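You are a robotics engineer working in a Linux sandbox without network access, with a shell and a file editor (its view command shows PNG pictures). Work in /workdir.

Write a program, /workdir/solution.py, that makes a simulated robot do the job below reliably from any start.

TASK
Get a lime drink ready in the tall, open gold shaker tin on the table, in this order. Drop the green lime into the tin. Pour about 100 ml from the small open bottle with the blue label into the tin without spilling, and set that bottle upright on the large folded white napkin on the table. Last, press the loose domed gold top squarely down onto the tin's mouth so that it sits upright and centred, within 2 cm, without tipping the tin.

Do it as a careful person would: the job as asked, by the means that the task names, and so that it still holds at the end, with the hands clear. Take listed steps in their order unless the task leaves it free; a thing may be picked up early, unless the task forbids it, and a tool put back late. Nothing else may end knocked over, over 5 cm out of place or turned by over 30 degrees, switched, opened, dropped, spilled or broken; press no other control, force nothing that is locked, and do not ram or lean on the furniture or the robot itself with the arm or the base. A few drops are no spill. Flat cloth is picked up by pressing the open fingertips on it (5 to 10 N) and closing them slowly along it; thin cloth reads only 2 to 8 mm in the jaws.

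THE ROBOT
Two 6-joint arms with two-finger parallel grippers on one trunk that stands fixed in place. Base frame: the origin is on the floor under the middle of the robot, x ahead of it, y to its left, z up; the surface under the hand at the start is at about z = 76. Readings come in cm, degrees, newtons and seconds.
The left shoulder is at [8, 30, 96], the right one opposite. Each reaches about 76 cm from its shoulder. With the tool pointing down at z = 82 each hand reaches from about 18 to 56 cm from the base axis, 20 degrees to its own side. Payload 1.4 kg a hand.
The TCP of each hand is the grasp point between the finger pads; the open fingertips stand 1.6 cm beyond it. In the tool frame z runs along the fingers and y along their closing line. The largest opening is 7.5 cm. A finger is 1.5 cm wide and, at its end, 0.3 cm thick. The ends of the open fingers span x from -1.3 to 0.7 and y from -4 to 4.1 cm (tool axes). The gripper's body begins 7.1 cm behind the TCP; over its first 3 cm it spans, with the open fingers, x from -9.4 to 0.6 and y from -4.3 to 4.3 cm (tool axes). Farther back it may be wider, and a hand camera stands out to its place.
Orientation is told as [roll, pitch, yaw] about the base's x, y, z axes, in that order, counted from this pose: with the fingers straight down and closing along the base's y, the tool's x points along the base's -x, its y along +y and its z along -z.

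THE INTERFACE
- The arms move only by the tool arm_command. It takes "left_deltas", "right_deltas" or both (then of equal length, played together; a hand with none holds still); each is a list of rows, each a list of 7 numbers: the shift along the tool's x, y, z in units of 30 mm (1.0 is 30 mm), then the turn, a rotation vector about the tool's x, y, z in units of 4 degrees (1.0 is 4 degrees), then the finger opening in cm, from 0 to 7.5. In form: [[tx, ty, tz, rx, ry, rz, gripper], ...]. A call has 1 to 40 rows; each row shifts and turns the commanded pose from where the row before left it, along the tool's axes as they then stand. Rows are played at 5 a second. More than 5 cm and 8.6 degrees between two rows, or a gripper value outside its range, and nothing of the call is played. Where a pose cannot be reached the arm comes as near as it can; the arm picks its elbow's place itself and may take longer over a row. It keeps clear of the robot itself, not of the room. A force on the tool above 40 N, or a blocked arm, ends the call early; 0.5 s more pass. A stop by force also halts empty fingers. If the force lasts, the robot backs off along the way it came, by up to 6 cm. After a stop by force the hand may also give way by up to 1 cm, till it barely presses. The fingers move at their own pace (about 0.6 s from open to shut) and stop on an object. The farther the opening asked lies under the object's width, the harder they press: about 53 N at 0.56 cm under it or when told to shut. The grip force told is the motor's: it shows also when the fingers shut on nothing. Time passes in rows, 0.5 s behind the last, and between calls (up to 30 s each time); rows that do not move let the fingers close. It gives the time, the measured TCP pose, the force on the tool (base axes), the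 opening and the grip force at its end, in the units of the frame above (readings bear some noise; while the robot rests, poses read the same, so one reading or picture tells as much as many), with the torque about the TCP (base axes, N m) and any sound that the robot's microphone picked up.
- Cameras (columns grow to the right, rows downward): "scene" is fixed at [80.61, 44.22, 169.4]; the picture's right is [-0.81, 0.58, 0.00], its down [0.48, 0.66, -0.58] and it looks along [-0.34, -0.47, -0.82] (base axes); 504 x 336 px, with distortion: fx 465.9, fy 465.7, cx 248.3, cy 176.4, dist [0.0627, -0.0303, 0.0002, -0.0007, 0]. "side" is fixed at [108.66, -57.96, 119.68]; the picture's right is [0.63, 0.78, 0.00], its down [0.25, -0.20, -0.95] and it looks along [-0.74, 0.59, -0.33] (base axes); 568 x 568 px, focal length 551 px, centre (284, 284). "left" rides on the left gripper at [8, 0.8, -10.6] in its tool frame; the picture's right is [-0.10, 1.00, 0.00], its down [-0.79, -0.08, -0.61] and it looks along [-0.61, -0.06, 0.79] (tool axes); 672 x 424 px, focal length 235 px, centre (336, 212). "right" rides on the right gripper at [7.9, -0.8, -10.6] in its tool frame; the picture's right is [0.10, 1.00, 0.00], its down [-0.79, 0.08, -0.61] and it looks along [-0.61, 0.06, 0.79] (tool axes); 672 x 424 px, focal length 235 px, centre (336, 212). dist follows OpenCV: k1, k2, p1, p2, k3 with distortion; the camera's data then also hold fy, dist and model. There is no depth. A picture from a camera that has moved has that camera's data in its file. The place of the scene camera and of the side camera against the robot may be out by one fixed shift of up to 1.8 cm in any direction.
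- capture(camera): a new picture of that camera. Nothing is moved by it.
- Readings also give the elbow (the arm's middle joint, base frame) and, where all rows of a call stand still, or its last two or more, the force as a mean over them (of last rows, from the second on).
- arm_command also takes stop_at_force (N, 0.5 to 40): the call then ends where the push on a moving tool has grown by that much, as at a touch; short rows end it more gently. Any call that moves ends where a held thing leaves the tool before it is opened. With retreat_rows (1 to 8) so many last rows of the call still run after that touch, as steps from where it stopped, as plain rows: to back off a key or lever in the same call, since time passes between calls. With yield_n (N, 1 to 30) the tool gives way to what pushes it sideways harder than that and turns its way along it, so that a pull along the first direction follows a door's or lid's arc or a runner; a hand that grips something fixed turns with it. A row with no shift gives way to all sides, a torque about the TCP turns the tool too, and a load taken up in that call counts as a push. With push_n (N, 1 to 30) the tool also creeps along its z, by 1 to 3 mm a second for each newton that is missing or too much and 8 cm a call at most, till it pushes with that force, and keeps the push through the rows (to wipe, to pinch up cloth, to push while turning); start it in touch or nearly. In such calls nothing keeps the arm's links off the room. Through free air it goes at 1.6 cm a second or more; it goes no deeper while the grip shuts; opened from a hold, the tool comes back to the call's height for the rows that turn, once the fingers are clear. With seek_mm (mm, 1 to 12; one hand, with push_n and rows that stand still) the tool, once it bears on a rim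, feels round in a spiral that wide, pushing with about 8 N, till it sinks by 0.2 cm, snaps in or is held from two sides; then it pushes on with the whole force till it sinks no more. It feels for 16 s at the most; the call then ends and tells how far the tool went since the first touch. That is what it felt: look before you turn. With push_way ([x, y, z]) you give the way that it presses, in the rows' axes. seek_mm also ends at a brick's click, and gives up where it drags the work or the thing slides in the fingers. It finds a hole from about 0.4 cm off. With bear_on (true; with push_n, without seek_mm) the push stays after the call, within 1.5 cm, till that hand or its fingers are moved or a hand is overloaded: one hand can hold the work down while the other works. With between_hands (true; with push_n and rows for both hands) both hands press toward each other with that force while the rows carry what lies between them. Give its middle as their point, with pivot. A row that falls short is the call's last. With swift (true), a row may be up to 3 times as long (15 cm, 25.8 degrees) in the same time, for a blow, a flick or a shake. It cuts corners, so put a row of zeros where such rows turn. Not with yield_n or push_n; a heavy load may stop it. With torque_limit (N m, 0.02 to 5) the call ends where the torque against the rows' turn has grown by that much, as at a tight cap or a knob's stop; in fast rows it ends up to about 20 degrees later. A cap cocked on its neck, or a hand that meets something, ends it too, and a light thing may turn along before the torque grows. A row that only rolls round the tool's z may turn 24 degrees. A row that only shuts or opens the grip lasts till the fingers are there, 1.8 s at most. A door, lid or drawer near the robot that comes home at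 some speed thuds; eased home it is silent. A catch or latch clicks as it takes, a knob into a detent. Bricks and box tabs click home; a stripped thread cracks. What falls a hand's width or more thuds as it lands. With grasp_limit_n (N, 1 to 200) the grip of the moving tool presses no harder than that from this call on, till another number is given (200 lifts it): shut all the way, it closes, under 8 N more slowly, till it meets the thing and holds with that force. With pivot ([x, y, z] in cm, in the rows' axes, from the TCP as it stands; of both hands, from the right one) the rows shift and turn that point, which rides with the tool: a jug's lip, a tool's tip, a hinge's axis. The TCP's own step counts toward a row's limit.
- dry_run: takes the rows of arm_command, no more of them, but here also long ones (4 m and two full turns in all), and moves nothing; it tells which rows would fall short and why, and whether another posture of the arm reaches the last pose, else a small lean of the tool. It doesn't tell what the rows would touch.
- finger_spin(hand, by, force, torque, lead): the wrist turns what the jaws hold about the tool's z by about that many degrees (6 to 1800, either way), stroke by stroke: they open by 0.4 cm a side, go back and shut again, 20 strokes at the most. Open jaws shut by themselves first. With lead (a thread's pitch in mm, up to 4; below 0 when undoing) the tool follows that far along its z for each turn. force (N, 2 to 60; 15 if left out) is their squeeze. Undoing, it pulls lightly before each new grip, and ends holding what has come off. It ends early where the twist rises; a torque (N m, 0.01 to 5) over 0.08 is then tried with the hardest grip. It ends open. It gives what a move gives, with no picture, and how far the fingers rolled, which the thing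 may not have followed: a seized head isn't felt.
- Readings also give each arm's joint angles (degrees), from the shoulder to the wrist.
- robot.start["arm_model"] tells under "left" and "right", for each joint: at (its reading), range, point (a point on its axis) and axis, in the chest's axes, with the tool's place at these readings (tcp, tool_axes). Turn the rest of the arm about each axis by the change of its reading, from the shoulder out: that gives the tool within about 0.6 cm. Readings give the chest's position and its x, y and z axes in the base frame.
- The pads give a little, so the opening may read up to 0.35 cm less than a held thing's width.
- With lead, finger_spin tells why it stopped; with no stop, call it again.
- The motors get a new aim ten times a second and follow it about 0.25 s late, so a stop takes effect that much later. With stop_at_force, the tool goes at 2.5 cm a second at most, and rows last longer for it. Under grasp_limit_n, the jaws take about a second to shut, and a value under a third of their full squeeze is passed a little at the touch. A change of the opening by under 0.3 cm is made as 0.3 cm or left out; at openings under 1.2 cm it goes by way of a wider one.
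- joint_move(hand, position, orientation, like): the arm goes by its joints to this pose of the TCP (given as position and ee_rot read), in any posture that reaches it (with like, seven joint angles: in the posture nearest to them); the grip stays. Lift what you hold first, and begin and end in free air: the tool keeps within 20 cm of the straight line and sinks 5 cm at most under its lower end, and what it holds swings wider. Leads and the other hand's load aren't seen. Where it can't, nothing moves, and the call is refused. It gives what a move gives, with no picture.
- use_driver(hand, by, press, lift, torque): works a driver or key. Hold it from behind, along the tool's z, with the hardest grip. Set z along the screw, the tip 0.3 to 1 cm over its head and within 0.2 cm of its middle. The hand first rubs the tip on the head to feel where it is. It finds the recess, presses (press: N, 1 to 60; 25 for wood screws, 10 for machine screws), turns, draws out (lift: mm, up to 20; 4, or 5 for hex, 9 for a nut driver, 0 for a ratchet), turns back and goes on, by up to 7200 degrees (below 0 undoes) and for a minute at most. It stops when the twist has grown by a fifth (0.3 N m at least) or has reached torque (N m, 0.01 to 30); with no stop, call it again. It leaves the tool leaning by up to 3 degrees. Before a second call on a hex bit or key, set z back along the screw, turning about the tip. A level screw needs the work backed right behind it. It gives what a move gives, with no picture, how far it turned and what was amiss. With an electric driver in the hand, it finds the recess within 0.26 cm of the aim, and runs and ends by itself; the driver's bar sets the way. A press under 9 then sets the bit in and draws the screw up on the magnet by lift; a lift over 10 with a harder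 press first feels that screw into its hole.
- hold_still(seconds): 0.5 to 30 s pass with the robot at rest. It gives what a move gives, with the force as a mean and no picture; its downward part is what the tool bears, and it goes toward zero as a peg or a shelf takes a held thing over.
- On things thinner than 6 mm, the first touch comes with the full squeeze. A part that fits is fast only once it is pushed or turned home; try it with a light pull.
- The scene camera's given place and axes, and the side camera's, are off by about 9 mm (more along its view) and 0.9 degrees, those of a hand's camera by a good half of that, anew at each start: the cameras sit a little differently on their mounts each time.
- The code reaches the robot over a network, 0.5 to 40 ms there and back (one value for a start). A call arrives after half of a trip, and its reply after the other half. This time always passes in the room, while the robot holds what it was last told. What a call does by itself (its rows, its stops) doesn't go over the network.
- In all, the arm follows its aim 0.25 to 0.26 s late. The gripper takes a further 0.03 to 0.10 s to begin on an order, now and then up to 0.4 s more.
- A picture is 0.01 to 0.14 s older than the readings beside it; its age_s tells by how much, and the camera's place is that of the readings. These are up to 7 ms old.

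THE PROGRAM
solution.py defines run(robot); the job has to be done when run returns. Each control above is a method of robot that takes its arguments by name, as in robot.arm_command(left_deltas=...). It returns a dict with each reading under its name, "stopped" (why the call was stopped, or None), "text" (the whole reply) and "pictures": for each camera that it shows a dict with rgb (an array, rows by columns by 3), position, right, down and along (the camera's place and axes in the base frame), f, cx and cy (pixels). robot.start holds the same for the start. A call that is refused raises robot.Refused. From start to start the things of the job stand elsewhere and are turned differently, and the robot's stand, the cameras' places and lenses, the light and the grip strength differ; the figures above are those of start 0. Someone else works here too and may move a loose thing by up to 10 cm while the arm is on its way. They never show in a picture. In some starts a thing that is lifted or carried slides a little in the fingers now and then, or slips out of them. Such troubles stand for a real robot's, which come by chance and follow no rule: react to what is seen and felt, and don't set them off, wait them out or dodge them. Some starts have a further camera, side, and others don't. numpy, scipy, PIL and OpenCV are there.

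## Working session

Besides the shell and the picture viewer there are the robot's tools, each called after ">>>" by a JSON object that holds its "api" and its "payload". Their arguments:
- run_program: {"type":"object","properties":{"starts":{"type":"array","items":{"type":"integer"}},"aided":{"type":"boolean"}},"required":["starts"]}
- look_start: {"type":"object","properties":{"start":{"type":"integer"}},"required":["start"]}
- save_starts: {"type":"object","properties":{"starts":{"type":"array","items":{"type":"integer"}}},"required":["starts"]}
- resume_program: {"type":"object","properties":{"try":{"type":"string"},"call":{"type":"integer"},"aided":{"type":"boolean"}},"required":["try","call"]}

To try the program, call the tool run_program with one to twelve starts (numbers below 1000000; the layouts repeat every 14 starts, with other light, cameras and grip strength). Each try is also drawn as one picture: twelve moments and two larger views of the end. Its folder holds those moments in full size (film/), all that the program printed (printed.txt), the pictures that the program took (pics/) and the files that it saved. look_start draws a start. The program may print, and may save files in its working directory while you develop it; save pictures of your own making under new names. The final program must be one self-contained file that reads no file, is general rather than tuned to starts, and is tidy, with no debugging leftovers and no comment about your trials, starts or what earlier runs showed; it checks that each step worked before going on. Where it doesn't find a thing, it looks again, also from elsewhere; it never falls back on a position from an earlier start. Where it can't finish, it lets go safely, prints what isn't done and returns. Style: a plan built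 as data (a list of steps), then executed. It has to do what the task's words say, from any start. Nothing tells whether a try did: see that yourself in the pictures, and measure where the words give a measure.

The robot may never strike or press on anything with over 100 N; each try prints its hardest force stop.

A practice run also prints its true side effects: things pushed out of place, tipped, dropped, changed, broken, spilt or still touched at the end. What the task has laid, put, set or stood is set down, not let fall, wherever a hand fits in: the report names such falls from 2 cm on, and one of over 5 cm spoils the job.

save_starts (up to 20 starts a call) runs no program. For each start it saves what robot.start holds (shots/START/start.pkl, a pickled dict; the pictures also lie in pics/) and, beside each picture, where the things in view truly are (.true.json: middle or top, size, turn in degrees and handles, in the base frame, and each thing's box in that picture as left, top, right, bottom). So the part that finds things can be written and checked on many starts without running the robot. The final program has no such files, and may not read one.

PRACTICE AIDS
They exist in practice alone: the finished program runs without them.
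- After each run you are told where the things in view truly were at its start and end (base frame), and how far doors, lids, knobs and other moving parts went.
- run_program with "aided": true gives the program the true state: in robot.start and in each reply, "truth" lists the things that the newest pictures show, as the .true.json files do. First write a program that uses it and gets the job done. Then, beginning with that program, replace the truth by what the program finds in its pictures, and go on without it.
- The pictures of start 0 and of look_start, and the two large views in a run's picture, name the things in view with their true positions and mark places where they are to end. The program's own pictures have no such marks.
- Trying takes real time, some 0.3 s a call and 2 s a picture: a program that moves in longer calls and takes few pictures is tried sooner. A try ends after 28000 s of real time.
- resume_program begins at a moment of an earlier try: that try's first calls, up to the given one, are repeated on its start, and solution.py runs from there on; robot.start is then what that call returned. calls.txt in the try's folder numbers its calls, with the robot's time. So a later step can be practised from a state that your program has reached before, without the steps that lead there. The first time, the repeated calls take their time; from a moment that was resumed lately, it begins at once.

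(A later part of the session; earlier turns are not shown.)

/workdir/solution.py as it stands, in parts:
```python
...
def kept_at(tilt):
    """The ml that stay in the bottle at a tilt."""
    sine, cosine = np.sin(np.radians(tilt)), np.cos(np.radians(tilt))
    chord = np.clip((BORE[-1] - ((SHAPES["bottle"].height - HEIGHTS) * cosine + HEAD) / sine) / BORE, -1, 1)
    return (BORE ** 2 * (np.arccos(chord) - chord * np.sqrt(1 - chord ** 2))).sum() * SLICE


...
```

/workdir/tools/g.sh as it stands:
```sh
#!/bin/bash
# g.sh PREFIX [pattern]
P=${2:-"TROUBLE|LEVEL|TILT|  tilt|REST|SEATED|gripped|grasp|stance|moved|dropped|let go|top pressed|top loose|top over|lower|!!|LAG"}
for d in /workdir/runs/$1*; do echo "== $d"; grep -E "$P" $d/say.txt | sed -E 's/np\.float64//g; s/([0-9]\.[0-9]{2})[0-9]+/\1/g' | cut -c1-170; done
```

```bash
cd /workdir && cat src/h_job.py; cat dev/dbg.py
```

```text
# ---------------------------------------------------------------------------------------------- the job

PORTION = 100.0             # ml
NAPKIN_THICKNESS = 0.5
RIM = SHAPES["tin"].height
PLUG, PLUG_RADIUS = 0.9, 4.0        # of the part of the top that goes into the tin
SLANT = 8                   # at which it is put in
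PRESS = 8.0                 # N
MOUTH = Z * SHAPES["bottle"].height
DRY_TILT = 56               # not even a full bottle runs at this tilt


@dataclass(frozen=True)
class Stance:
    """How the bottle is held to pour."""
    azimuth: float          # the fingers' heading while it is upright
    course: float           # the heading toward which it is tilted
    height: float           # of its lip over the tin's rim

    def tool(self, place, tin, tilt):
        """The tool pose that has the bottle's lip over the tin at a tilt; the less the tilt, the farther off."""
        ahead, away = level(self.course), np.clip((62 - tilt) / 62, 0, 1)
        lip = tin + Z * (RIM + self.height + 7 * away) - ahead * (1.0 + 9 * away ** 2)
        return pose(turned(np.cross(Z, ahead) * tilt), lip) @ carrying(place, -MOUTH - 1.1 * ahead, self.azimuth)


class Bartender(Hands):
    """The steps of the job: for each, what is done, how the outcome is looked at, and when it counts as done."""

    def __init__(self, robot):
        super().__init__(robot)
        self.surfaces = []          # what the pictures show of the soda's level before the pour
        self.full = None            # ml in the bottle before the pour
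        self.poured = 0.0
        self.shortfall = 0.0        # by how many ml a first pour was seen to fall short
        self.thudded = self.pressed = False

    def find_things(self):
        self.survey(list(SHAPES), least=3)

    def things_found(self):
        return self.known(*SHAPES)

    def find_tin(self, arm):
        """Where the tin is now, as seen by the hand that is free."""
        self.locate("tin", self.rig.other(arm))
        self.park(self.rig.other(arm))
        return self.spot("tin")

    # The lime

    def lime_over_tin(self, place, turn, height):
        middle = moved(place, Z * SHAPES["lime"].height / 2)
        return pose(turn, self.spot("tin") + Z * (RIM + 2.2 + height) - turn @ middle)

    def choose_drop(self, arm, place):
        """The ease and the tool's axes with which an arm best holds the lime over the tin's mouth."""
        turns = [aimed(azimuth, dip) for dip in (65, 55, 45, 35, 25) for azimuth in headings(arm, self.spot("tin"), 60)]
        series = [[self.lime_over_tin(place, turn, height) for height in (6, 0.8)] for turn in turns]
        scores = self.rig.rate(arm, series, ("load", "arm", "lime"), 6.5) - 0.5 * np.array(turns)[:, 2, 2]
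        return scores.max(), turns[scores.argmax()]

    def drop_lime(self):
        arm = self.hold("lime", lambda arm, place: self.choose_drop(arm, place)[0])
        tin = self.find_tin(arm)
        ease, turn = self.choose_drop(arm, arm.held.place)
        self.need_reach(arm, ease, "tin")
        self.rig.travel(arm, arm.solve(self.lime_over_tin(arm.held.place, turn, 6)))
        self.confirm("tin", arm, tin)
        self.rig.glide(arm, self.lime_over_tin(arm.held.place, turn, 0))
        self.rig.settle(arm, 0.25)
        self.confirm("tin", arm, tin)
        thuds = self.rig.thuds
        self.scene.forget("lime")
        self.rig.set_grip(arm, min(arm.opening + 1.8, FULL_OPENING))
        self.rig.glide(arm, shifted(arm.tool(arm.target), Z * 6))
        self.thudded = self.rig.thuds > thuds
        self.rig.set_grip(arm, FULL_OPENING)
        self.park(arm)

    def look_for_lime(self):
        """The lime was heard to land and must not be on the table; if it was not heard, look harder."""
        with suppress(Trouble):
            for arm in self.arms:
                self.look(arm)
            if not self.thudded:
                self.survey(["lime"])
        if self.lime_in_tin():
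            self.wanted.remove("lime")

    def lime_in_tin(self):
        return "lime" not in self.things

    # The soda

    def read_level(self):
        self.survey(["bottle"])
        for arm, side in itertools.product(self.nearest("bottle"), (-35, 0, 35)):
            if len(self.surfaces) < 3 * (self.setbacks + 1):
                self.park(self.rig.other(arm))
                if self.inspect(arm, "bottle", azimuth=heading(self.spot("bottle") - arm.foot) + side):
                    self.surfaces.append(surface_evidence(self.view, self.things["bottle"].place))
        if not self.surfaces:
            self.things["bottle"].lost = True
            raise Trouble("the bottle cannot be seen")
        self.full = amount_shown(np.mean(self.surfaces, 0), 5.5, 11.6, 0.45 - 0.1 * self.setbacks)
        DEBUG.say("LEVEL", self.full, np.mean(self.surfaces, 0)[HEIGHTS > 5.5].max(), [(amount_shown(s, 5.5, 11.6, -9).round(), s[HEIGHTS > 5.5].max().round(2)) for s in self.surfaces])  #DBG

    def level_known(self):
        return self.full is not None

    def choose_stance(self, arm, place):
        """The ease and the stance with which an arm pours best.

        Rolling square to the fingers is preferred: the bottle can then slide in them without a change of its tilt.
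        """
        tin = self.spot("tin")
        options = list(itertools.product(headings(arm, tin, 60), (90, -90, 78, -78), (6, 7, 8)))
        stances = [Stance(azimuth, azimuth + across, height) for azimuth, across, height in options]
        series = [[stance.tool(place, tin, tilt) for tilt in (0, 20, 40, 60, 78, 96)] for stance in stances]
        scores = self.rig.rate(arm, series, ("load", "arm", "bottle"), 5.4)
        scores -= [0.2 * (90 - abs(across)) + 1.1 * (height - 6) for _, across, height in options]
        return scores.max(), stances[scores.argmax()]

    def choose_napkin_spot(self, arm, place):
        middle = self.spot("napkin") + Z * NAPKIN_THICKNESS
        spots = [middle - level(heading(middle - arm.foot)) * short for short in (1.5, 2.5, 3.5, 4.5)]
        return self.best_placing(arm, place, spots, ("bottle",))

    def hold_bottle(self):
        def onward(arm, place):
            placing = self.choose_napkin_spot(arm, place)[0]
            return placing if self.portion_poured() else self.choose_stance(arm, place)[0] + max(placing, -10)

        return self.hold("bottle", onward)

    def pour(self):
        arm = self.hold_bottle()
        tin = self.find_tin(arm)
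        ease, stance = self.choose_stance(arm, arm.held.place)
        self.need_reach(arm, ease, "tin")
        DEBUG.say("stance", stance, heading(tin - arm.foot))  #DBG

        def tilt_to(tilt, pace):
            tilts = np.linspace(lean_of(arm.tool(arm.target) @ arm.held.place), tilt, 40)
            self.rig.follow(arm, arm.solve(np.array([stance.tool(arm.held.place, tin, k) for k in tilts])), pace)

        self.rig.travel(arm, arm.solve(stance.tool(arm.held.place, tin, 0)), upright=True, pace=2.5)
        self.confirm("tin", arm, tin)
        try:
            tilt_to(DRY_TILT, pace=3)
            self.rig.settle(arm, 0.25)
            self.confirm("tin", arm, tin)
            tin, goal = self.spot("tin"), tilt_keeping(self.full - PORTION - self.shortfall)
            told = goal - 3
            for share in (0.6, 1.0, 0.0):       # the last degrees go by what the arm reads
                tilt_to(told, pace=0.55)
                self.rig.wait(2)
                DEBUG.say("  tilt", round(told, 2), round(lean_of(arm.held.pose()), 2))  #DBG
                told += share * np.clip(goal - lean_of(arm.held.pose()), 0, 4)
            self.rig.wait(3)
            self.poured = self.full - kept_at(lean_of(arm.held.pose())) - self.shortfall
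            DEBUG.say("TILT", tilt_keeping(self.full - PORTION), lean_of(arm.held.pose()), self.poured, DEBUG.truth(self, "bottle"))  #DBG
        finally:
            tilt_to(0, pace=3)

    def look_at_rest(self):
        """Read what is left in the bottle against two backgrounds; where the label hides it, go by the tilt."""
        arm, evidence = self.things["bottle"].holder, []
        if not arm:
            return
        for rise in (0, 2.5):
            with suppress(Trouble):
                self.rig.travel(arm, arm.solve(shifted(arm.tool(arm.target), Z * rise)), upright=True, pace=1.5)
            self.rig.wait(1)
            self.look(arm)
            evidence.append(waterline_evidence(self.view, arm.held.pose()))
        oddness = np.abs(VOLUMES - (self.full - self.poured)) / 80
        left = amount_shown(np.min(evidence, 0) - oddness, LABEL[0] + 0.2, LABEL[1] - 1.1, 0.25)
        DEBUG.say("REST", self.poured, left and self.full - left, (np.min(evidence, 0) - oddness)[(HEIGHTS > 2.6) & (HEIGHTS < 6.3)].max())  #DBG
        if left is not None and not self.shortfall:
            expected, self.poured = self.poured, self.full - left
            if not self.portion_poured():
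                self.shortfall = 0.7 * (expected - self.poured)
        print(f"About {self.poured:.0f} of {self.full:.0f} ml have been poured.")

    def portion_poured(self):
        return self.poured > 0.84 * PORTION

    def stand_bottle(self):
        arm = self.hold_bottle()
        watcher, napkin = self.rig.other(arm), self.spot("napkin")
        self.park(watcher)
        ease, spot, azimuth = self.choose_napkin_spot(arm, arm.held.place)
        self.need_reach(arm, ease, "napkin")
        self.set_down(arm, spot, azimuth, lambda: self.confirm("napkin", arm, napkin, must_see=False))

    def look_at_bottle(self):
        arm = self.nearest("napkin")[0]
        self.locate("bottle", arm)
        if "napkin" not in self.look(arm):
            self.locate("napkin", arm)

    def bottle_on_napkin(self):
        offset = moved(np.linalg.inv(self.things["napkin"].place), self.spot("bottle"))
        return self.standing("bottle") and np.abs(offset[:2]).max() < 5.6

    # The top

    def seat(self):
        return self.spot("tin") + Z * (RIM - PLUG)

    def hooking(self, place, azimuth, side, inside, height):
        """The tool pose that has the top aslant, its lowest edge so far inside the tin's wall and over its rim."""
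        low = side * level(azimuth)
        edge = self.spot("tin") + Z * (RIM + height) + low * (PLUG_RADIUS - inside)
        return pose(turned(np.cross(Z, low) * SLANT), edge) @ carrying(place, -low * PLUG_RADIUS, azimuth)

    def hook_top(self):
        """Put the top in and leave the open fingers round it; gives the arm.

        It fits too closely to go in square, so one edge goes in first, up to the wall, and the rest follows.
        """
        arm = self.hold("top", lambda arm, place: self.best_placing(arm, place, [self.seat()], ("top",))[0])
        tin, place = self.find_tin(arm), arm.held.place
        ease, _, azimuth = self.best_placing(arm, place, [self.seat()])
        self.need_reach(arm, ease, "tin")
        side = max((-1, 1), key=lambda side: self.rig.rate(
            arm, [[self.hooking(place, azimuth, side, 0, height) for height in (3, 0)]], ("load",))[0] - 0.2 * side)
        self.rig.travel(arm, arm.solve(carrying(place, self.seat() + Z * 6, azimuth)), upright=True)
        self.confirm("tin", arm, tin)
        self.inspect(self.rig.other(arm), "top", elevations=(20, 10), distance=32)
        for inside, height in ((0.5, 2.8), (0.5, 1.0), (0.5, -0.5), (-0.15, -0.5)):
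            self.rig.glide(arm, self.hooking(arm.held.place, azimuth, side, inside, height), 1.5 if height > 0 else 0.3)
            self.rig.settle(arm, 0.12)
            if height > 0:
                self.confirm("tin", arm, tin)
            DEBUG.say("top over tin", side, self.spot("top") - self.seat(), lean_of(arm.held.pose()), DEBUG.truth(self, "top"), DEBUG.truth(self, "tin"))  #DBG
        self.scene.loosen("tin", (0, 0, 0, 0.1, 0.1, 0))
        upright = carrying(arm.held.place, self.seat(), azimuth)
        self.scene.put("top", pose(place=self.seat()), doubt=(3, 3, 0.3, 0.3, 0.3, 0.3))
        self.open_hand(arm)
        self.rig.relax(arm)
        self.rig.glide(arm, upright, pace=0.5)
        self.rig.settle(arm)
        return arm

    def press_top(self):
        self.pressed = False
        arm = self.reach_for("top", lambda arm, place: 0) if self.top_seated() else self.hook_top()
        self.confirm("top", arm, self.seat(), must_see=self.setbacks < 3)
        DEBUG.say("top loose", self.spot("top") - self.seat(), lean_of(self.things["top"].place), DEBUG.truth(self, "top"))  #DBG
        if not self.top_seated():
            raise Trouble("the top has caught on the rim")
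        self.grip(arm, "top")
        self.rig.press(arm, self.seat(), PRESS)
        DEBUG.say("top pressed", DEBUG.truth(self, "top"), DEBUG.truth(self, "tin"))  #DBG
        self.pressed = True
        self.scene.loosen("top", (3, 3, 0, 0.3, 0.3, 0.3))
        self.withdraw(arm)

    def look_at_top(self):
        seen = False
        for arm in self.nearest("tin"):
            self.park(self.rig.other(arm))
            seen |= self.inspect(arm, "top", elevations=(15, 25, 35))
        if not seen:
            self.things["top"].lost = True
        DEBUG.say("SEATED", self.spot("top") - self.seat(), lean_of(self.things["top"].place), DEBUG.truth(self, "top"), DEBUG.truth(self, "tin"))  #DBG

    def top_seated(self):
        offset = self.spot("top") - self.seat()
        return (self.standing("top") and np.hypot(*offset[:2]) < 0.8 and abs(offset[2]) < 0.6
                and lean_of(self.things["top"].place) < 4)

    def top_on(self):
        return self.pressed and self.top_seated()

    def clear_hands(self):
        for arm in self.arms:
            self.park(arm)


@dataclass(frozen=True)
class Step:
    goal: str
    act: Callable
    done: Callable
    look: Callable = None


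TRIES = 6
PLAN = [
    Step("raise the hands", Bartender.unfold, Bartender.parked),
    Step("find the things", Bartender.find_things, Bartender.things_found),
    Step("drop the lime into the tin", Bartender.drop_lime, Bartender.lime_in_tin, Bartender.look_for_lime),
    Step("read the soda's level", Bartender.read_level, Bartender.level_known),
    Step("pour 100 ml into the tin", Bartender.pour, Bartender.portion_poured, Bartender.look_at_rest),
    Step("stand the bottle on the napkin", Bartender.stand_bottle, Bartender.bottle_on_napkin, Bartender.look_at_bottle),
    Step("press the top onto the tin", Bartender.press_top, Bartender.top_on, Bartender.look_at_top),
    Step("bring the hands clear", Bartender.clear_hands, Bartender.parked),
]


def carry_out(step, job):
    """Try a step till it is seen to have worked; tells whether it has."""
    for setbacks in range(TRIES):
        job.setbacks = setbacks
        try:
            if not step.done(job):
                step.act(job)
            if step.look:
                step.look(job)
            if step.done(job):
                return True
            raise Trouble("it did not work out")
        except Trouble as trouble:
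            print(f"Could not yet {step.goal}: {trouble}.")
            DEBUG.say("TROUBLE", step.goal, trouble)  #DBG
            job.recover()
    return False


def run(robot):
    job = Bartender(robot)
    DEBUG.begin(job)  #DBG
    for number, step in enumerate(PLAN):
        if not carry_out(step, job):
            job.give_up()
            print("Not done:", "; ".join(left.goal for left in PLAN[number:]) + ".")
            DEBUG.end()  #DBG
            return
    print("The drink is ready.")
    DEBUG.end()  #DBG
NAME={'tin':'cocktail shaker','top':'shaker top','lime':'lime','napkin':'folded napkin','bottle':'soda water bottle'}
np.set_printoptions(precision=2, suppress=True, linewidth=250)
def true_things(truth):
    o={}
    for k,nm in NAME.items():
        for t in truth or []:
            if t['name']==nm: o[k]=Thing(k,pose(turned(Z*t['yaw']),[*t['centre'][:2],76.]))
    return o
def overlay(view,rgb,things):
    im=np.ascontiguousarray(rgb[:,:,::-1]).astype(np.uint8)
    for t in things:
        seen=np.linalg.inv(view.camera)@t.pose(); P,n=view.lines(t.kind,seen)
        for u in view.pixels(moved(seen,P)).clip(-999,999): cv2.circle(im,tuple(np.round(u).astype(int).tolist()),0,(0,0,255),-1)
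    return im
class Debug:
    def __init__(s): s.data=[]; s.n=0; s.tag=''; s.job=None; s.last=None; s.quiet=False
    def begin(s,job):
        s.job=job; rig=job.rig; robot=rig.robot
        class Spy:
            start=robot.start
            def __getattr__(_,name):
                def call(**kw):
                    r=getattr(robot,name)(**kw)
                    if name=='capture': s.last=r
                    extra=[l for l in r['text'].splitlines() if 'sound' in l or 'heard' in l or 'stopped' in l or 'microph' in l]
                    if extra: s.say('!!',extra)
                    return r
                return call
        rig.robot=Spy()
    def say(s,*a):
        if s.job:
            with open('say.txt','a') as f: print('[%5.1f]'%s.job.rig.reading['time_s'],*a,file=f)
    def move(s,rig,arm,path):
        s.data.append(('move',arm.hand,np.array(path)[-6:],arm.joints,arm.inverse(arm.command),arm.load.copy(),arm.sag(arm.joints)))
        if np.abs(arm.joints-arm.target).max()>2.5: s.say('LAG',arm.hand,arm.joints-arm.target)
    def truth(s,job,kind):
        for t in job.rig.reading.get('truth') or []:
            if t['name']==NAME[kind]: return (t['centre'],t['tilt'],t['foot_top_z'])
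    def record(s,scene,arm):
        rig=scene.rig
        s.data.append(('look',dict(n=s.n,hand=arm.hand,tag=s.tag,pic=dict(s.last['pictures'][arm.hand]),truth=s.last.get('truth'),joints={h:a.joints for h,a in rig.arms.items()},opening={h:a.opening for h,a in rig.arms.items()},errors={h:a.errors for h,a in rig.arms.items()},things={k:(t.place,t.holder and t.holder.hand) for k,t in scene.things.items()},spread=scene.spread.copy(),time=rig.reading['time_s'])))
    def look(s,scene,view,arm,seen):
        if not s.job: return
        s.n+=1; s.record(scene,arm); tr={t['name']:t for t in s.last.get('truth') or []}; txt=[]
        for k,t in scene.things.items():
            if k in seen:
                T=t.pose(); c=moved(T,Z*SHAPES[k].height/2)
                txt.append(k[:3]+(str(np.round(c-tr[NAME[k]]['centre'],1)) if NAME[k] in tr else str(np.round(c,1)))+('/%.0f:%s'%(lean_of(T),tr[NAME[k]]['tilt'] if NAME[k] in tr else '') if t.holder else ''))
        s.say('look',s.n,arm.hand[0],' '.join(txt),'|',' '.join('%s %.2f/%.2f'%(x.kind[:3],x.support,x.match) for x in scene.tried if x and (x.kind not in seen or x.match<0.75)))
        cv2.imwrite('v%03d.jpg'%s.n,overlay(view,s.last['pictures'][arm.hand]['rgb'],scene.things.values()),[1,92])
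    def look_only(s,job,arm):
        pic=job.rig.robot.capture(camera=arm.hand)['pictures'][arm.hand]; s.n+=1; s.record(job.scene,arm)
        cv2.imwrite('v%03d.jpg'%s.n,overlay(View(pic,arm,job.arms),pic['rgb'],job.things.values()),[1,92])
    def end(s):
        pickle.dump(dict(start={k:v for k,v in s.job.rig.robot.start.items()},data=s.data),open('log.pkl','wb'))
DEBUG=Debug()
```

>>> {"api": "run_program", "payload": {"starts": [12,0,1,2,5,6], "aided": true}}

```text
start 12: the program ran to its end; ended at 381 s after 233 calls; force stops 0; side effects: none; picture: runs/024_start12/film.png
truly, at the start (base frame, cm): lime middle [47.6, 23.5, 78.3], turned 35.0 degrees; cocktail shaker middle [63.9, -0.4, 83.1], turned -165.0 degrees; soda water bottle middle [49.5, -4.2, 84.1], turned 161.0 degrees; folded napkin middle [69.0, -20.0, 76.3], turned -90.0 degrees; shaker top middle [66.0, 14.2, 80.6], turned 142.0 degrees; dip dish middle [72.0, -36.0, 78.0], turned -90.0 degrees; record brush middle [74.0, 30.0, 77.1], turned -98.0 degrees; coaster middle [74.0, 44.0, 76.3], turned -80.0 degrees; tumbler middle [73.0, -51.0, 80.6], turned -90.0 degrees; coaster middle [74.0, 56.0, 76.3], turned -90.0 degrees
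truly, at the end (base frame, cm): lime middle [63.9, -0.4, 79.6], turned -22.0 degrees; cocktail shaker middle [63.9, -0.4, 83.1], turned -166.0 degrees; soda water bottle middle [68.3, -20.0, 84.7], turned 139.0 degrees; folded napkin middle [69.0, -20.0, 76.3], turned -90.0 degrees; shaker top middle [63.9, -0.5, 93.8], turned 130.0 degrees
truly, parts that move: middle table drawer slides from 0 (shut) to 330 (open) mm: 0 at the start, 0 to 0 on the way, 0 at the end; left table drawer slides from 0 (shut) to 330 (open) mm: 0 at the start, 0 to 0 on the way, 0 at the end
About 101 of 188 ml have been poured.
The drink is ready.

start 0: the program ran to its end; ended at 346 s after 215 calls; force stops 0; side effects: none; picture: runs/024_start0/film.png
truly, at the start (base frame, cm): lime middle [51.0, 6.4, 78.3], turned 76.0 degrees; cocktail shaker middle [62.5, 4.5, 83.1], turned 108.0 degrees; soda water bottle middle [48.7, -12.5, 84.1], turned 171.0 degrees; folded napkin middle [64.0, -15.0, 76.3], turned -90.0 degrees; shaker top middle [44.0, 29.8, 80.6], turned -12.0 degrees; dip dish middle [67.0, -31.0, 78.0], turned -90.0 degrees; record brush middle [69.0, 35.0, 77.1], turned -98.0 degrees; tumbler middle [68.0, -46.0, 80.6], turned -90.0 degrees; wine glass middle [81.0, -41.0, 86.2], turned -90.0 degrees; coaster middle [69.0, 61.0, 76.3], turned -90.0 degrees
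truly, at the end (base frame, cm): lime middle [62.6, 4.6, 79.6], turned 94.0 degrees; cocktail shaker middle [62.6, 4.5, 83.1], turned 108.0 degrees; soda water bottle middle [63.4, -15.2, 84.7], turned 163.0 degrees; folded napkin middle [64.0, -15.0, 76.3], turned -90.0 degrees; shaker top middle [62.6, 4.4, 93.8], turned -61.0 degrees
truly, parts that move: left table drawer slides from 0 (shut) to 330 (open) mm: 0 at the start, 0 to 0 on the way, 0 at the end
About 97 of 163 ml have been poured.
The drink is ready.

start 1: the program ran to its end; ended at 356 s after 218 calls; force stops 0; side effects: none; picture: runs/024_start1/film.png
truly, at the start (base frame, cm): lime middle [34.3, 17.2, 78.3], turned -102.0 degrees; cocktail shaker middle [43.4, -4.8, 83.1], turned 151.0 degrees; soda water bottle middle [32.1, -24.5, 84.1], turned 22.0 degrees; folded napkin middle [65.0, -7.2, 76.3], turned 102.0 degrees; shaker top middle [48.9, 22.8, 80.6], turned -60.0 degrees; dip dish middle [62.0, -36.0, 78.0], turned -90.0 degrees; record brush middle [64.0, 30.0, 77.1], turned -98.0 degrees; coaster middle [64.0, 44.0, 76.3], turned -80.0 degrees; tumbler middle [63.0, -51.0, 80.6], turned -90.0 degrees; coaster middle [64.0, 56.0, 76.3], turned -90.0 degrees; wine glass middle [76.0, -46.0, 86.2], turned -90.0 degrees; foil capsule middle [76.9, -17.9, 97.9], turned 90.0 degrees; screw cap middle [77.1, -10.3, 90.0], turned 90.0 degrees; whisky bottle middle [83.5, 26.5, 91.1], turned -102.0 degrees; whisky bottle middle [83.0, 38.5, 94.3], turned -80.0 degrees
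truly, at the end (base frame, cm): lime middle [43.4, -4.9, 79.6], turned -49.0 degrees; cocktail shaker middle [43.4, -4.8, 83.1], turned 151.0 degrees; soda water bottle middle [64.2, -7.3, 84.7], turned -6.0 degrees; folded napkin middle [65.0, -7.2, 76.3], turned 102.0 degrees; shaker top middle [43.4, -4.8, 93.8], turned -98.0 degrees
truly, parts that move: middle table drawer slides from 0 (shut) to 330 (open) mm: 0 at the start, 0 to 0 on the way, 0 at the end
About 100 of 171 ml have been poured.
The drink is ready.

start 2: the program ran to its end; ended at 358 s after 227 calls; force stops 0; side effects: none; picture: runs/024_start2/film.png
truly, at the start (base frame, cm): lime middle [48.1, 10.6, 78.3], turned 39.0 degrees; cocktail shaker middle [42.9, -6.3, 83.1], turned -60.0 degrees; soda water bottle middle [35.4, -18.2, 84.1], turned -72.0 degrees; folded napkin middle [63.0, -15.3, 76.3], turned -70.0 degrees; shaker top middle [44.4, 21.7, 80.6], turned -83.0 degrees; dip dish middle [62.0, -41.0, 78.0], turned -90.0 degrees; record brush middle [64.0, 25.0, 77.1], turned -98.0 degrees; coaster middle [64.0, 39.0, 76.3], turned -80.0 degrees; coaster middle [64.0, 51.0, 76.3], turned -90.0 degrees; tumbler middle [63.0, -56.0, 80.6], turned -90.0 degrees; left table drawer middle [51.3, 53.7, 63.9], slid to 0.0 (shut 0.0, open 33.0); middle table drawer middle [51.3, -5.0, 63.9], slid to 0.0 (shut 0.0, open 33.0); foil capsule middle [76.9, -22.9, 97.9], turned 90.0 degrees; screw cap middle [77.1, -15.3, 90.0], turned 90.0 degrees; wine glass middle [76.0, -51.0, 86.2], turned -90.0 degrees; right table drawer middle [51.3, -63.7, 63.9], slid to 0.0 (shut 0.0, open 33.0)
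truly, at the end (base frame, cm): lime middle [42.8, -6.0, 79.6], turned 16.0 degrees; cocktail shaker middle [42.9, -6.3, 83.1], turned -60.0 degrees; soda water bottle middle [62.8, -15.5, 84.7], turned -119.0 degrees; folded napkin middle [63.0, -15.3, 76.3], turned -70.0 degrees; shaker top middle [42.8, -6.4, 93.8], turned -111.0 degrees; screw cap middle [76.2, -22.9, 112.7], turned 90.0 degrees
truly, parts that move: left table drawer slides from 0 (shut) to 330 (open) mm: 0 at the start, 0 to 0 on the way, 0 at the end; middle table drawer slides from 0 (shut) to 330 (open) mm: 0 at the start, 0 to 0 on the way, 0 at the end; right table drawer slides from 0 (shut) to 330 (open) mm: 0 at the start, 0 to 0 on the way, 0 at the end
About 99 of 170 ml have been poured.
The drink is ready.

start 5: the program ran to its end; ended at 368 s after 223 calls; force stops 0; side effects: none; picture: runs/024_start5/film.png
truly, at the start (base frame, cm): lime middle [41.1, -1.5, 78.3], turned 95.0 degrees; cocktail shaker middle [59.3, 4.1, 83.1], turned -19.0 degrees; soda water bottle middle [52.2, -25.5, 84.1], turned 156.0 degrees; folded napkin middle [72.8, -14.3, 76.3], turned 109.0 degrees; shaker top middle [49.4, 23.8, 80.6], turned -28.0 degrees; dip dish middle [72.0, -36.0, 78.0], turned -90.0 degrees; record brush middle [74.0, 30.0, 77.1], turned -98.0 degrees; coaster middle [74.0, 44.0, 76.3], turned -80.0 degrees; tumbler middle [73.0, -51.0, 80.6], turned -90.0 degrees; coaster middle [74.0, 56.0, 76.3], turned -90.0 degrees
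truly, at the end (base frame, cm): lime middle [59.5, 3.7, 79.7], turned 40.0 degrees; cocktail shaker middle [59.3, 4.1, 83.1], turned -19.0 degrees; soda water bottle middle [72.1, -14.6, 84.7], turned 174.0 degrees; folded napkin middle [72.8, -14.3, 76.3], turned 109.0 degrees; shaker top middle [59.3, 4.0, 93.8], turned -44.0 degrees
truly, parts that move: middle table drawer slides from 0 (shut) to 330 (open) mm: 0 at the start, 0 to 0 on the way, 0 at the end; right table drawer slides from 0 (shut) to 330 (open) mm: 0 at the start, 0 to 0 on the way, 0 at the end; left table drawer slides from 0 (shut) to 330 (open) mm: 0 at the start, 0 to 0 on the way, 0 at the end
About 104 of 170 ml have been poured.
The drink is ready.

start 6: the program ran to its end; ended at 393 s after 240 calls; force stops 0; side effects: none; picture: runs/024_start6/film.png
truly, at the start (base frame, cm): lime middle [43.6, 9.6, 78.3], turned 62.0 degrees; cocktail shaker middle [45.1, -11.6, 83.1], turned 1.0 degrees; soda water bottle middle [55.7, -10.6, 84.1], turned -56.0 degrees; folded napkin middle [76.6, -17.2, 76.3], turned 11.0 degrees; shaker top middle [56.3, 19.4, 80.6], turned 120.0 degrees; dip dish middle [72.0, -41.0, 78.0], turned -90.0 degrees; record brush middle [74.0, 25.0, 77.1], turned -98.0 degrees; coaster middle [74.0, 39.0, 76.3], turned -80.0 degrees; coaster middle [74.0, 51.0, 76.3], turned -90.0 degrees; tumbler middle [73.0, -56.0, 80.6], turned -90.0 degrees
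truly, at the end (base frame, cm): lime middle [45.2, -11.5, 79.9], turned -34.0 degrees; cocktail shaker middle [45.1, -11.6, 83.1], turned 1.0 degrees; soda water bottle middle [75.4, -17.3, 84.7], turned -133.0 degrees; folded napkin middle [76.6, -17.2, 76.3], turned 11.0 degrees; shaker top middle [45.1, -11.7, 93.8], turned 99.0 degrees
truly, parts that move: middle table drawer slides from 0 (shut) to 330 (open) mm: 0 at the start, 0 to 0 on the way, 0 at the end
About 109 of 193 ml have been poured.
Could not yet press the top onto the tin: stopped in row 8 (right hand): the held thing left the tool; the commanded pose is now the measured one.
The drink is ready.
```

```bash
cd /workdir && tools/g.sh 024 'TROUBLE|top pressed|SEATED|REST|LEVEL|!!|top loose'; echo; sed -n '/grasp top/,$p' runs/024_start6/say.txt | cut -c1-220
```

```text
== /workdir/runs/024_start0
[ 84.9] !! ['heard: thud']
[106.6] LEVEL 163.42 0.90 [((164.0), (1.08)), ((163.0), (0.94)), ((162.0), (1.33))]
[197.2] REST 98.84 97.03 0.80
[317.4] top loose [-0.14  0.12 -0.07] 1.10 ([62.6, 4.5, 93.8], 0, [89.2, 98.4])
[321.4] top pressed [0.   0.   1.88] 8.51 [0.0, 0.4, 4.3]
[322.5] top pressed [0.   0.   3.76] 8.51 [3.0, -0.2, 7.3]
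[323.7] top pressed [0. 0. 0.] 8.51 [-6.9, 3.3, 0.2]
[324.6] top pressed ([62.6, 4.4, 93.8], 0, [89.2, 98.5]) ([62.6, 4.5, 83.1], 0, [76.0, 90.2])
[342.4] SEATED [-0.06 -0.13 -0.1 ] 0.28 ([62.6, 4.4, 93.8], 0, [89.2, 98.4]) ([62.6, 4.5, 83.1], 0, [76.0, 90.2])
== /workdir/runs/024_start1
[ 82.9] !! ['heard: thud']
[104.0] LEVEL 170.57 1.06 [((171.0), (1.02)), ((170.0), (1.11)), ((171.0), (1.07))]
[205.9] REST 99.90 None -0.30
[323.4] top loose [-0.07  0.01 -0.11] 0.76 ([43.3, -4.9, 93.8], 0, [89.2, 98.4])
[327.5] top pressed [0.   0.   3.32] 4.82 [-1.2, 1.8, 2.0]
[328.7] top pressed [0.   0.   6.63] 4.82 [2.9, -1.2, 8.2]
[329.8] top pressed [0. 0. 0.] 4.82 [-2.5, 3.7, 0.0]
[330.8] top pressed ([43.4, -4.8, 93.8], 0, [89.2, 98.4]) ([43.4, -4.9, 83.1], 0, [76.0, 90.2])
[352.3] SEATED [-0.   -0.02 -0.12] 0.23 ([43.4, -4.8, 93.8], 0, [89.2, 98.4]) ([43.4, -4.8, 83.1], 0, [76.0, 90.2])
== /workdir/runs/024_start12
[ 89.8] !! ['heard: thud']
[112.0] LEVEL 188.34 0.76 [((189.0), (0.73)), ((186.0), (0.65)), ((188.0), (0.98))]
[202.3] REST 102.45 100.50 0.60
[347.8] top loose [-0.06  0.27 -0.12] 1.72 ([64.0, -0.4, 93.8], 0, [89.2, 98.4])
[352.3] top pressed [0.  0.  1.7] 9.40 [-0.7, 1.2, 3.9]
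[353.4] top pressed [0.  0.  3.4] 9.40 [-0.3, -0.4, 4.6]
[354.5] top pressed [0. 0. 0.] 9.40 [-6.9, 3.6, -1.0]
[355.4] top pressed ([63.9, -0.5, 93.8], 1, [89.2, 98.5]) ([63.9, -0.4, 83.1], 0, [76.0, 90.2])
[377.5] SEATED [-0.22 -0.11 -0.05] 2.41 ([63.9, -0.5, 93.8], 0, [89.2, 98.4]) ([63.9, -0.4, 83.1], 0, [76.0, 90.2])
== /workdir/runs/024_start2
[ 78.6] !! ['heard: thud']
[ 98.4] LEVEL 169.55 0.86 [((170.0), (0.87)), ((169.0), (1.01)), ((170.0), (0.73))]
[184.3] REST 99.01 None -0.00
[327.1] top loose [ 0.16  0.26 -0.14] 0.89 ([42.9, -6.3, 93.8], 0, [89.2, 98.4])
[331.3] top pressed [0.   0.   2.98] 5.36 [0.1, 0.2, 3.0]
[332.4] top pressed [0.   0.   5.97] 5.36 [-3.3, 2.6, 4.8]
[333.5] top pressed [0. 0. 0.] 5.36 [-5.4, 2.9, 1.1]
[334.5] top pressed ([42.8, -6.5, 93.8], 0, [89.2, 98.5]) ([42.9, -6.3, 83.1], 0, [76.0, 90.2])
[354.3] SEATED [ 0.   -0.12 -0.14] 0.07 ([42.8, -6.4, 93.8], 0, [89.2, 98.4]) ([42.9, -6.3, 83.1], 0, [76.0, 90.2])
== /workdir/runs/024_start5
[ 92.0] !! ['heard: thud']
[113.7] LEVEL 169.55 0.77 [((169.0), (0.75)), ((172.0), (0.79)), ((169.0), (0.89))]
[209.8] REST 102.23 104.18 0.64
[334.4] top loose [-0.2   0.3  -0.04] 0.69 ([59.2, 4.1, 93.8], 0, [89.2, 98.4])
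[338.6] top pressed [0.   0.   2.17] 7.37 [-4.3, 1.6, 0.3]
[339.7] top pressed [0.   0.   4.34] 7.37 [4.2, -1.3, 7.2]
[340.9] top pressed [0. 0. 0.] 7.37 [-1.3, -0.1, 0.4]
[341.8] top pressed ([59.3, 4.0, 93.8], 0, [89.2, 98.5]) ([59.3, 4.1, 83.1], 0, [76.0, 90.2])
[363.9] SEATED [-0.16  0.06 -0.07] 0.95 ([59.3, 4.0, 93.8], 0, [89.2, 98.4]) ([59.3, 4.1, 83.1], 0, [76.0, 90.2])
== /workdir/runs/024_start6
[ 91.0] !! ['heard: thud']
[114.0] LEVEL 192.75 0.81 [((191.0), (1.0)), ((191.0), (0.76)), ((194.0), (0.98))]
[208.7] REST 108.93 None -0.17
[271.7] !! ['stopped in row 8 (right hand): the held thing left the tool; the commanded pose is now the measured one']
[273.9] TROUBLE press the top onto the tin stopped in row 8 (right hand): the held thing left the tool; the commanded pose is now the measured one
[359.9] top loose [-0.01  0.11 -0.18] 0.91 ([45.1, -11.6, 93.8], 0, [89.2, 98.4])
[364.3] top pressed [0.   0.   2.16] 7.40 [-0.8, -0.6, 2.6]
[365.5] top pressed [0.   0.   4.32] 7.40 [-0.5, -0.2, 3.7]
[366.6] top pressed [0. 0. 0.] 7.40 [0.2, 0.1, 0.8]
[367.6] top pressed ([45.2, -11.7, 93.8], 0, [89.2, 98.5]) ([45.1, -11.6, 83.1], 0, [76.0, 90.2])
[388.8] SEATED [-0.13  0.02 -0.21] 0.96 ([45.1, -11.7, 93.8], 0, [89.2, 98.4]) ([45.1, -11.6, 83.1], 0, [76.0, 90.2])

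[244.1] grasp top right 44 25 [-0.7  -0.68  0.21]
[248.8] look 54 r top[ 0.1 -0.1  0.1] | top 0.69/0.69 top 0.71/0.71 top 0.71/0.71 top 0.24/0.24 top 0.69/0.69
[248.8] look 55 l tin[-0.1 -0.2 -0. ] top[ 0.1 -0.1  0.1] | nap 0.28/0.67 nap 0.10/0.30
[251.8] look 56 r top[ 0.1 -0.2  0.1] | top 0.68/0.68 top 0.70/0.70 top 0.70/0.70 top 0.21/0.21 top 0.16/0.21
[251.8] look 57 l tin[-0.1 -0.2 -0. ] top[ 0.1 -0.1  0.1] | nap 0.28/0.85 nap 0.27/0.84
[254.9] look 58 r top[ 0.  -0.2  0.1] | top 0.67/0.67 top 0.67/0.67 top 0.67/0.67 top 0.29/0.29 top 0.14/0.23
[254.9] look 59 l tin[-0.1 -0.2 -0. ] top[ 0.  -0.2  0.1] | 
[257.8] look 60 r top[ 0.  -0.2  0.1] | top 0.70/0.70
[257.8] look 61 l tin[-0.1 -0.2 -0. ] top[ 0.  -0.2  0.1] | 
[264.8] look 62 r top[ 0.  -0.2  0.1] | 
[264.8] look 63 l tin[-0.1 -0.2 -0. ] top[ 0.  -0.1  0.1] | 
[267.8] gripped top 4.45 off centre [-0.3   0.06 -0.14] square -0.01
[271.7] !! ['stopped in row 8 (right hand): the held thing left the tool; the commanded pose is now the measured one']
[273.9] TROUBLE press the top onto the tin stopped in row 8 (right hand): the held thing left the tool; the commanded pose is now the measured one
[276.4] let go top [56.46 19.41 81.77] 0.1 ([56.2, 19.2, 80.6], 0, [76.0, 85.3])
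[285.5]     found top [56.4 18.8 76. ] 0.92
[285.5] look 64 l tin[-0.1 -0.2 -0. ] nap[ 0.1 -0.3 -0.1] top[ 0.1 -0.   0.1] | top 0.26/0.26
[291.8] look 65 r top[-0.  -0.   0.1] | 
[291.8] grasp top right 44 25 [-0.7  -0.68  0.21]
[296.1] look 66 r top[-0.1  0.   0.1] | top 0.69/0.69 top 0.67/0.67 top 0.67/0.67 top 0.31/0.31 top 0.63/0.63
[296.1] look 67 l tin[-0.1 -0.2 -0. ] top[-0.1 -0.   0.1] | nap 0.31/0.69 nap 0.12/0.35
[298.9] look 68 r top[-0.1  0.   0.1] | top 0.63/0.63 top 0.63/0.63 top 0.63/0.63 top 0.31/0.31 top 0.20/0.20
[298.9] look 69 l tin[-0.1 -0.2 -0. ] top[-0.1 -0.   0.1] | nap 0.29/0.88 nap 0.31/0.47
[301.5] look 70 r top[-0.1  0.   0.1] | top 0.62/0.62 top 0.64/0.64 top 0.62/0.62 top 0.27/0.27 top 0.19/0.29
[301.5] look 71 l tin[-0.1 -0.2 -0. ] top[-0.1 -0.   0.1] | 
[304.0] look 72 r top[-0.1  0.   0.1] | 
[304.0] look 73 l tin[-0.1 -0.2 -0. ] top[-0.1  0.   0.1] | 
[310.9] look 74 r top[-0.1  0.   0.1] | 
[310.9] look 75 l tin[-0.1 -0.2 -0. ] top[-0.1  0.   0.1] | 
[313.8] gripped top 4.45 off centre [-0.32 -0.   -0.08] square 0.01
[321.9] look 76 r top[-0.   0.   0.3]/2:3 | 
[321.9] look 77 r top[-0.   0.   0.3]/2:3 | 
[321.9]     found tin [ 47.6 -16.4  76. ] 0.97
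[321.9] look 78 l top[-0.   0.   0.2]/2:3 tin[-0.  -0.2 -0. ] | 
[328.6] look 79 r top[ 0.1 -0.3 -0. ]/1:2 | nap 0.25/0.96 nap 0.25/0.57 nap 0.25/0.57 nap 0.23/0.88 bot 0.35/0.44
[328.6] look 80 l nap[ 0.1 -0.3 -0.1] tin[-0.  -0.2 -0. ] | top 0.25/0.57 top 0.25/0.57
[333.3] look 81 l nap[ 0.1 -0.3 -0.1] top[ 0.  -0.2  0. ]/1:2 tin[ 0.  -0.2 -0. ] | 
[337.2] look 82 r bot[ 0.2 -0.3  0. ] top[ 0.1 -0.2 -0. ]/8:7 | bot 0.46/0.72 bot 0.47/0.73
[337.2] look 83 l nap[ 0.1 -0.3 -0.1] top[ 0.1 -0.2 -0. ]/8:7 tin[ 0.  -0.2 -0. ] | 
[337.2] top over tin -1 [0.32 0.13 4.14] 7.64108810750775 ([44.8, -11.7, 98.1], 7, [92.8, 103.4]) ([45.1, -11.6, 83.1], 0, [76.0, 90.2])
[340.9] look 84 r bot[ 0.2 -0.3  0. ] top[ 0.  -0.1 -0.1]/8:8 | bot 0.47/0.70 bot 0.47/0.71 bot 0.42/0.63
[340.9] look 85 l nap[ 0.1 -0.3 -0.1] top[ 0.  -0.1 -0.1]/8:8 tin[ 0.  -0.2 -0. ] | top 0.40/0.72 top 0.42/0.73
[340.9] top over tin -1 [0.5  0.16 2.42] 8.216845344355754 ([45.0, -11.8, 96.4], 8, [91.1, 101.7]) ([45.1, -11.6, 83.1], 0, [76.0, 90.2])
[345.9] top over tin -1 [0.4  0.2  0.93] 8.010927404518476 ([45.0, -11.8, 94.9], 8, [89.6, 100.2]) ([45.1, -11.6, 83.1], 0, [76.0, 90.2])
[350.0] top over tin -1 [-0.11 -0.06  0.96] 8.313708759444179 ([44.4, -12.0, 94.9], 8, [89.6, 100.2]) ([45.1, -11.6, 83.1], 0, [76.0, 90.2])
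[359.9] look 86 r bot[ 0.2 -0.3  0. ] top[ 0.1 -0.  -0. ] | nap 0.18/0.43 nap 0.23/0.51 nap 0.07/0.19
[359.9] look 87 l nap[ 0.1 -0.4 -0.1] | top 0.25/0.81 top 0.23/0.80
[359.9] top loose [-0.01  0.11 -0.18] 0.9191888842693082 ([45.1, -11.6, 93.8], 0, [89.2, 98.4])
[364.3] top pressed [0.   0.   2.16] 7.408905429292956 [-0.8, -0.6, 2.6]
[365.5] top pressed [0.   0.   4.32] 7.408905429292956 [-0.5, -0.2, 3.7]
[366.6] top pressed [0. 0. 0.] 7.408905429292956 [0.2, 0.1, 0.8]
[367.6] top pressed ([45.2, -11.7, 93.8], 0, [89.2, 98.5]) ([45.1, -11.6, 83.1], 0, [76.0, 90.2])
[378.6] look 88 r nap[ 0.1 -0.4 -0.1] tin[ 0.1 -0.2 -0. ] | top 0.38/0.71 top 0.42/0.79
[381.4] look 89 r nap[ 0.1 -0.4 -0.1] bot[ 0.3 -0.3 -0. ] tin[ 0.1 -0.3 -0. ] | top 0.34/0.64 top 0.31/0.59 bot 0.49/0.49
[388.8] look 90 l nap[ 0.1 -0.4 -0.1] tin[ 0.  -0.3 -0. ] top[-0.  -0.2 -0.1] | 
[388.8] SEATED [-0.13  0.02 -0.21] 0.9685341958777995 ([45.1, -11.7, 93.8], 0, [89.2, 98.4]) ([45.1, -11.6, 83.1], 0, [76.0, 90.2])
```

View /workdir/runs/024_start6/film.png

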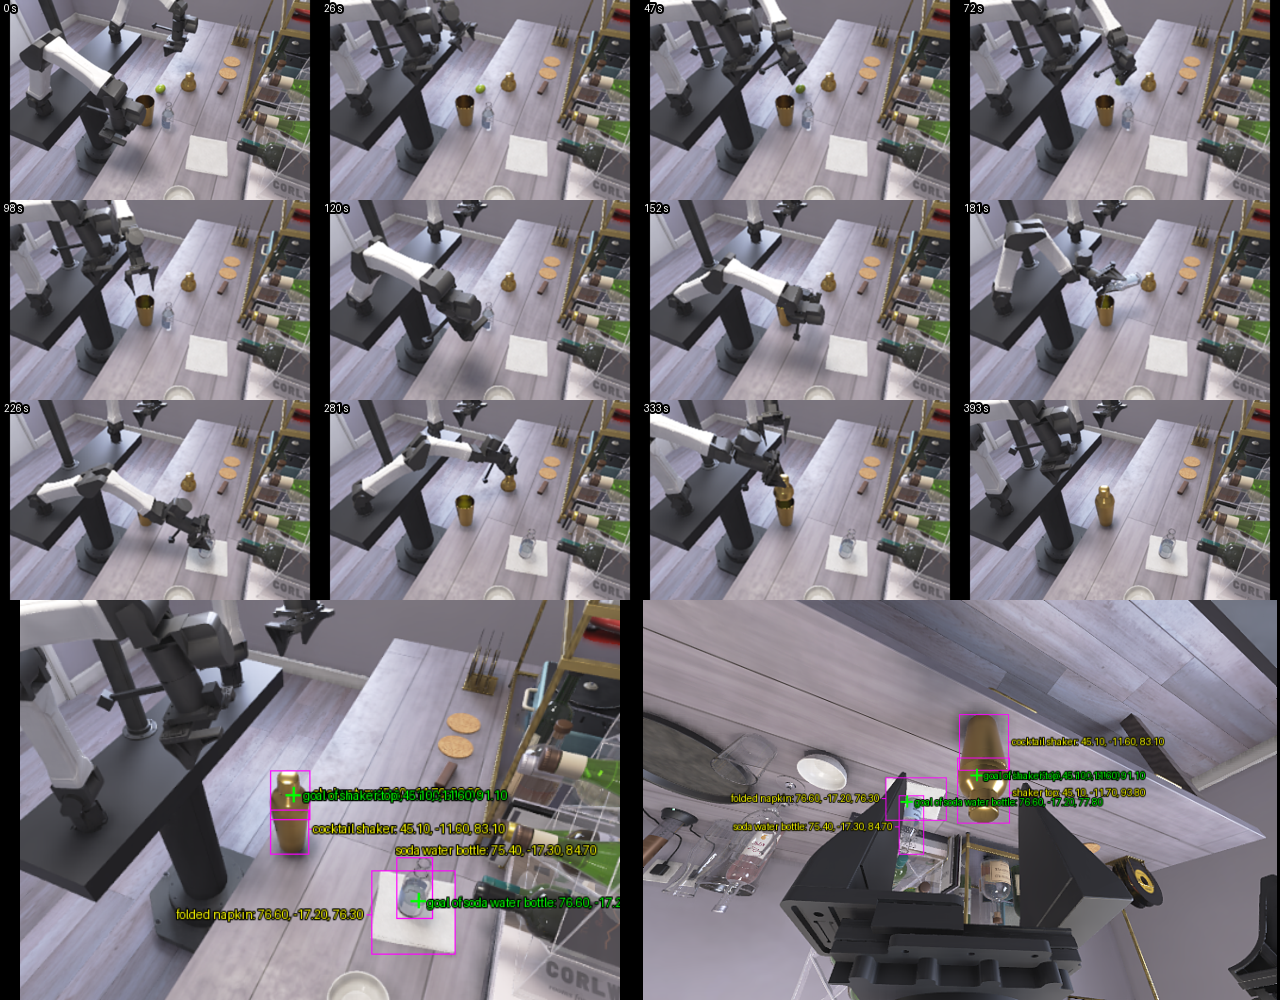

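```bash
cd /workdir && tools/g.sh 024 'tilt|TILT|stance|LAG'; python3 - <<'E'
import solution as s
for t in range(78,98,2): print(t, round(s.kept_at(t),1))
E
```

```text
== /workdir/runs/024_start0
[148.4] stance Stance(azimuth=(21.36), course=(-68.63), height=7) 31.36
[173.6]   tilt 87.81 87.49
[177.8]   tilt 89.8 89.98
[181.7]   tilt 90.62 90.68
[185.2] TILT 90.80 90.68 98.84 ([59.4, 13.2, 100.0], 90, [96.2, 103.7])
== /workdir/runs/024_start1
[154.1] stance Stance(azimuth=(93.85), course=(183.85), height=7) 33.85
[183.2]   tilt 87.05 89.05
[186.8]   tilt 87.64 90.04
[190.5]   tilt 87.65 90.04
[194.1] TILT 90.04 90.03 99.90 ([52.5, -3.8, 99.5], 89, [95.6, 103.4])
== /workdir/runs/024_start12
[153.9] stance Stance(azimuth=(17.06), course=(-72.93), height=6) 27.06
[179.3]   tilt 85.21 85.3
[183.4]   tilt 86.95 87.58
[187.0]   tilt 87.58 88.46
[190.5] TILT 88.21 88.45 102.45 ([61.3, 8.4, 97.5], 88, [93.4, 101.6])
== /workdir/runs/024_start2
[135.9] stance Stance(azimuth=(82.61), course=(172.61), height=6) 32.61
[161.6]   tilt 87.15 87.98
[165.4]   tilt 88.46 90.14
[169.0]   tilt 88.47 90.05
[172.5] TILT 90.15 90.05 99.01 ([52.0, -7.4, 98.0], 90, [94.2, 101.9])
== /workdir/runs/024_start5
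[158.4] stance Stance(azimuth=(22.53), course=(-67.46), height=6) 32.53
[186.4]   tilt 87.15 87.57
[190.5]   tilt 88.7 89.01
[194.4]   tilt 89.85 90.4
[197.9] TILT 90.15 90.39 102.23 ([55.9, 12.6, 97.8], 90, [94.4, 101.3])
== /workdir/runs/024_start6
[140.6] LAG right [ 0.09  0.99  2.41 -3.22  0.01  1.75]
[152.3] stance Stance(azimuth=(-35.03), course=(-125.03), height=6) 24.96
[185.3]   tilt 84.76 85.43
[189.4]   tilt 86.16 86.98
[193.3]   tilt 86.94 88.67
[196.9] TILT 87.76 88.67 108.93 ([50.5, -4.2, 97.5], 88, [93.5, 101.6])
78 184.0
80 167.8
82 149.5
84 130.1
86 110.3
88 90.4
90 71.0
92 52.5
94 35.6
96 20.9
```

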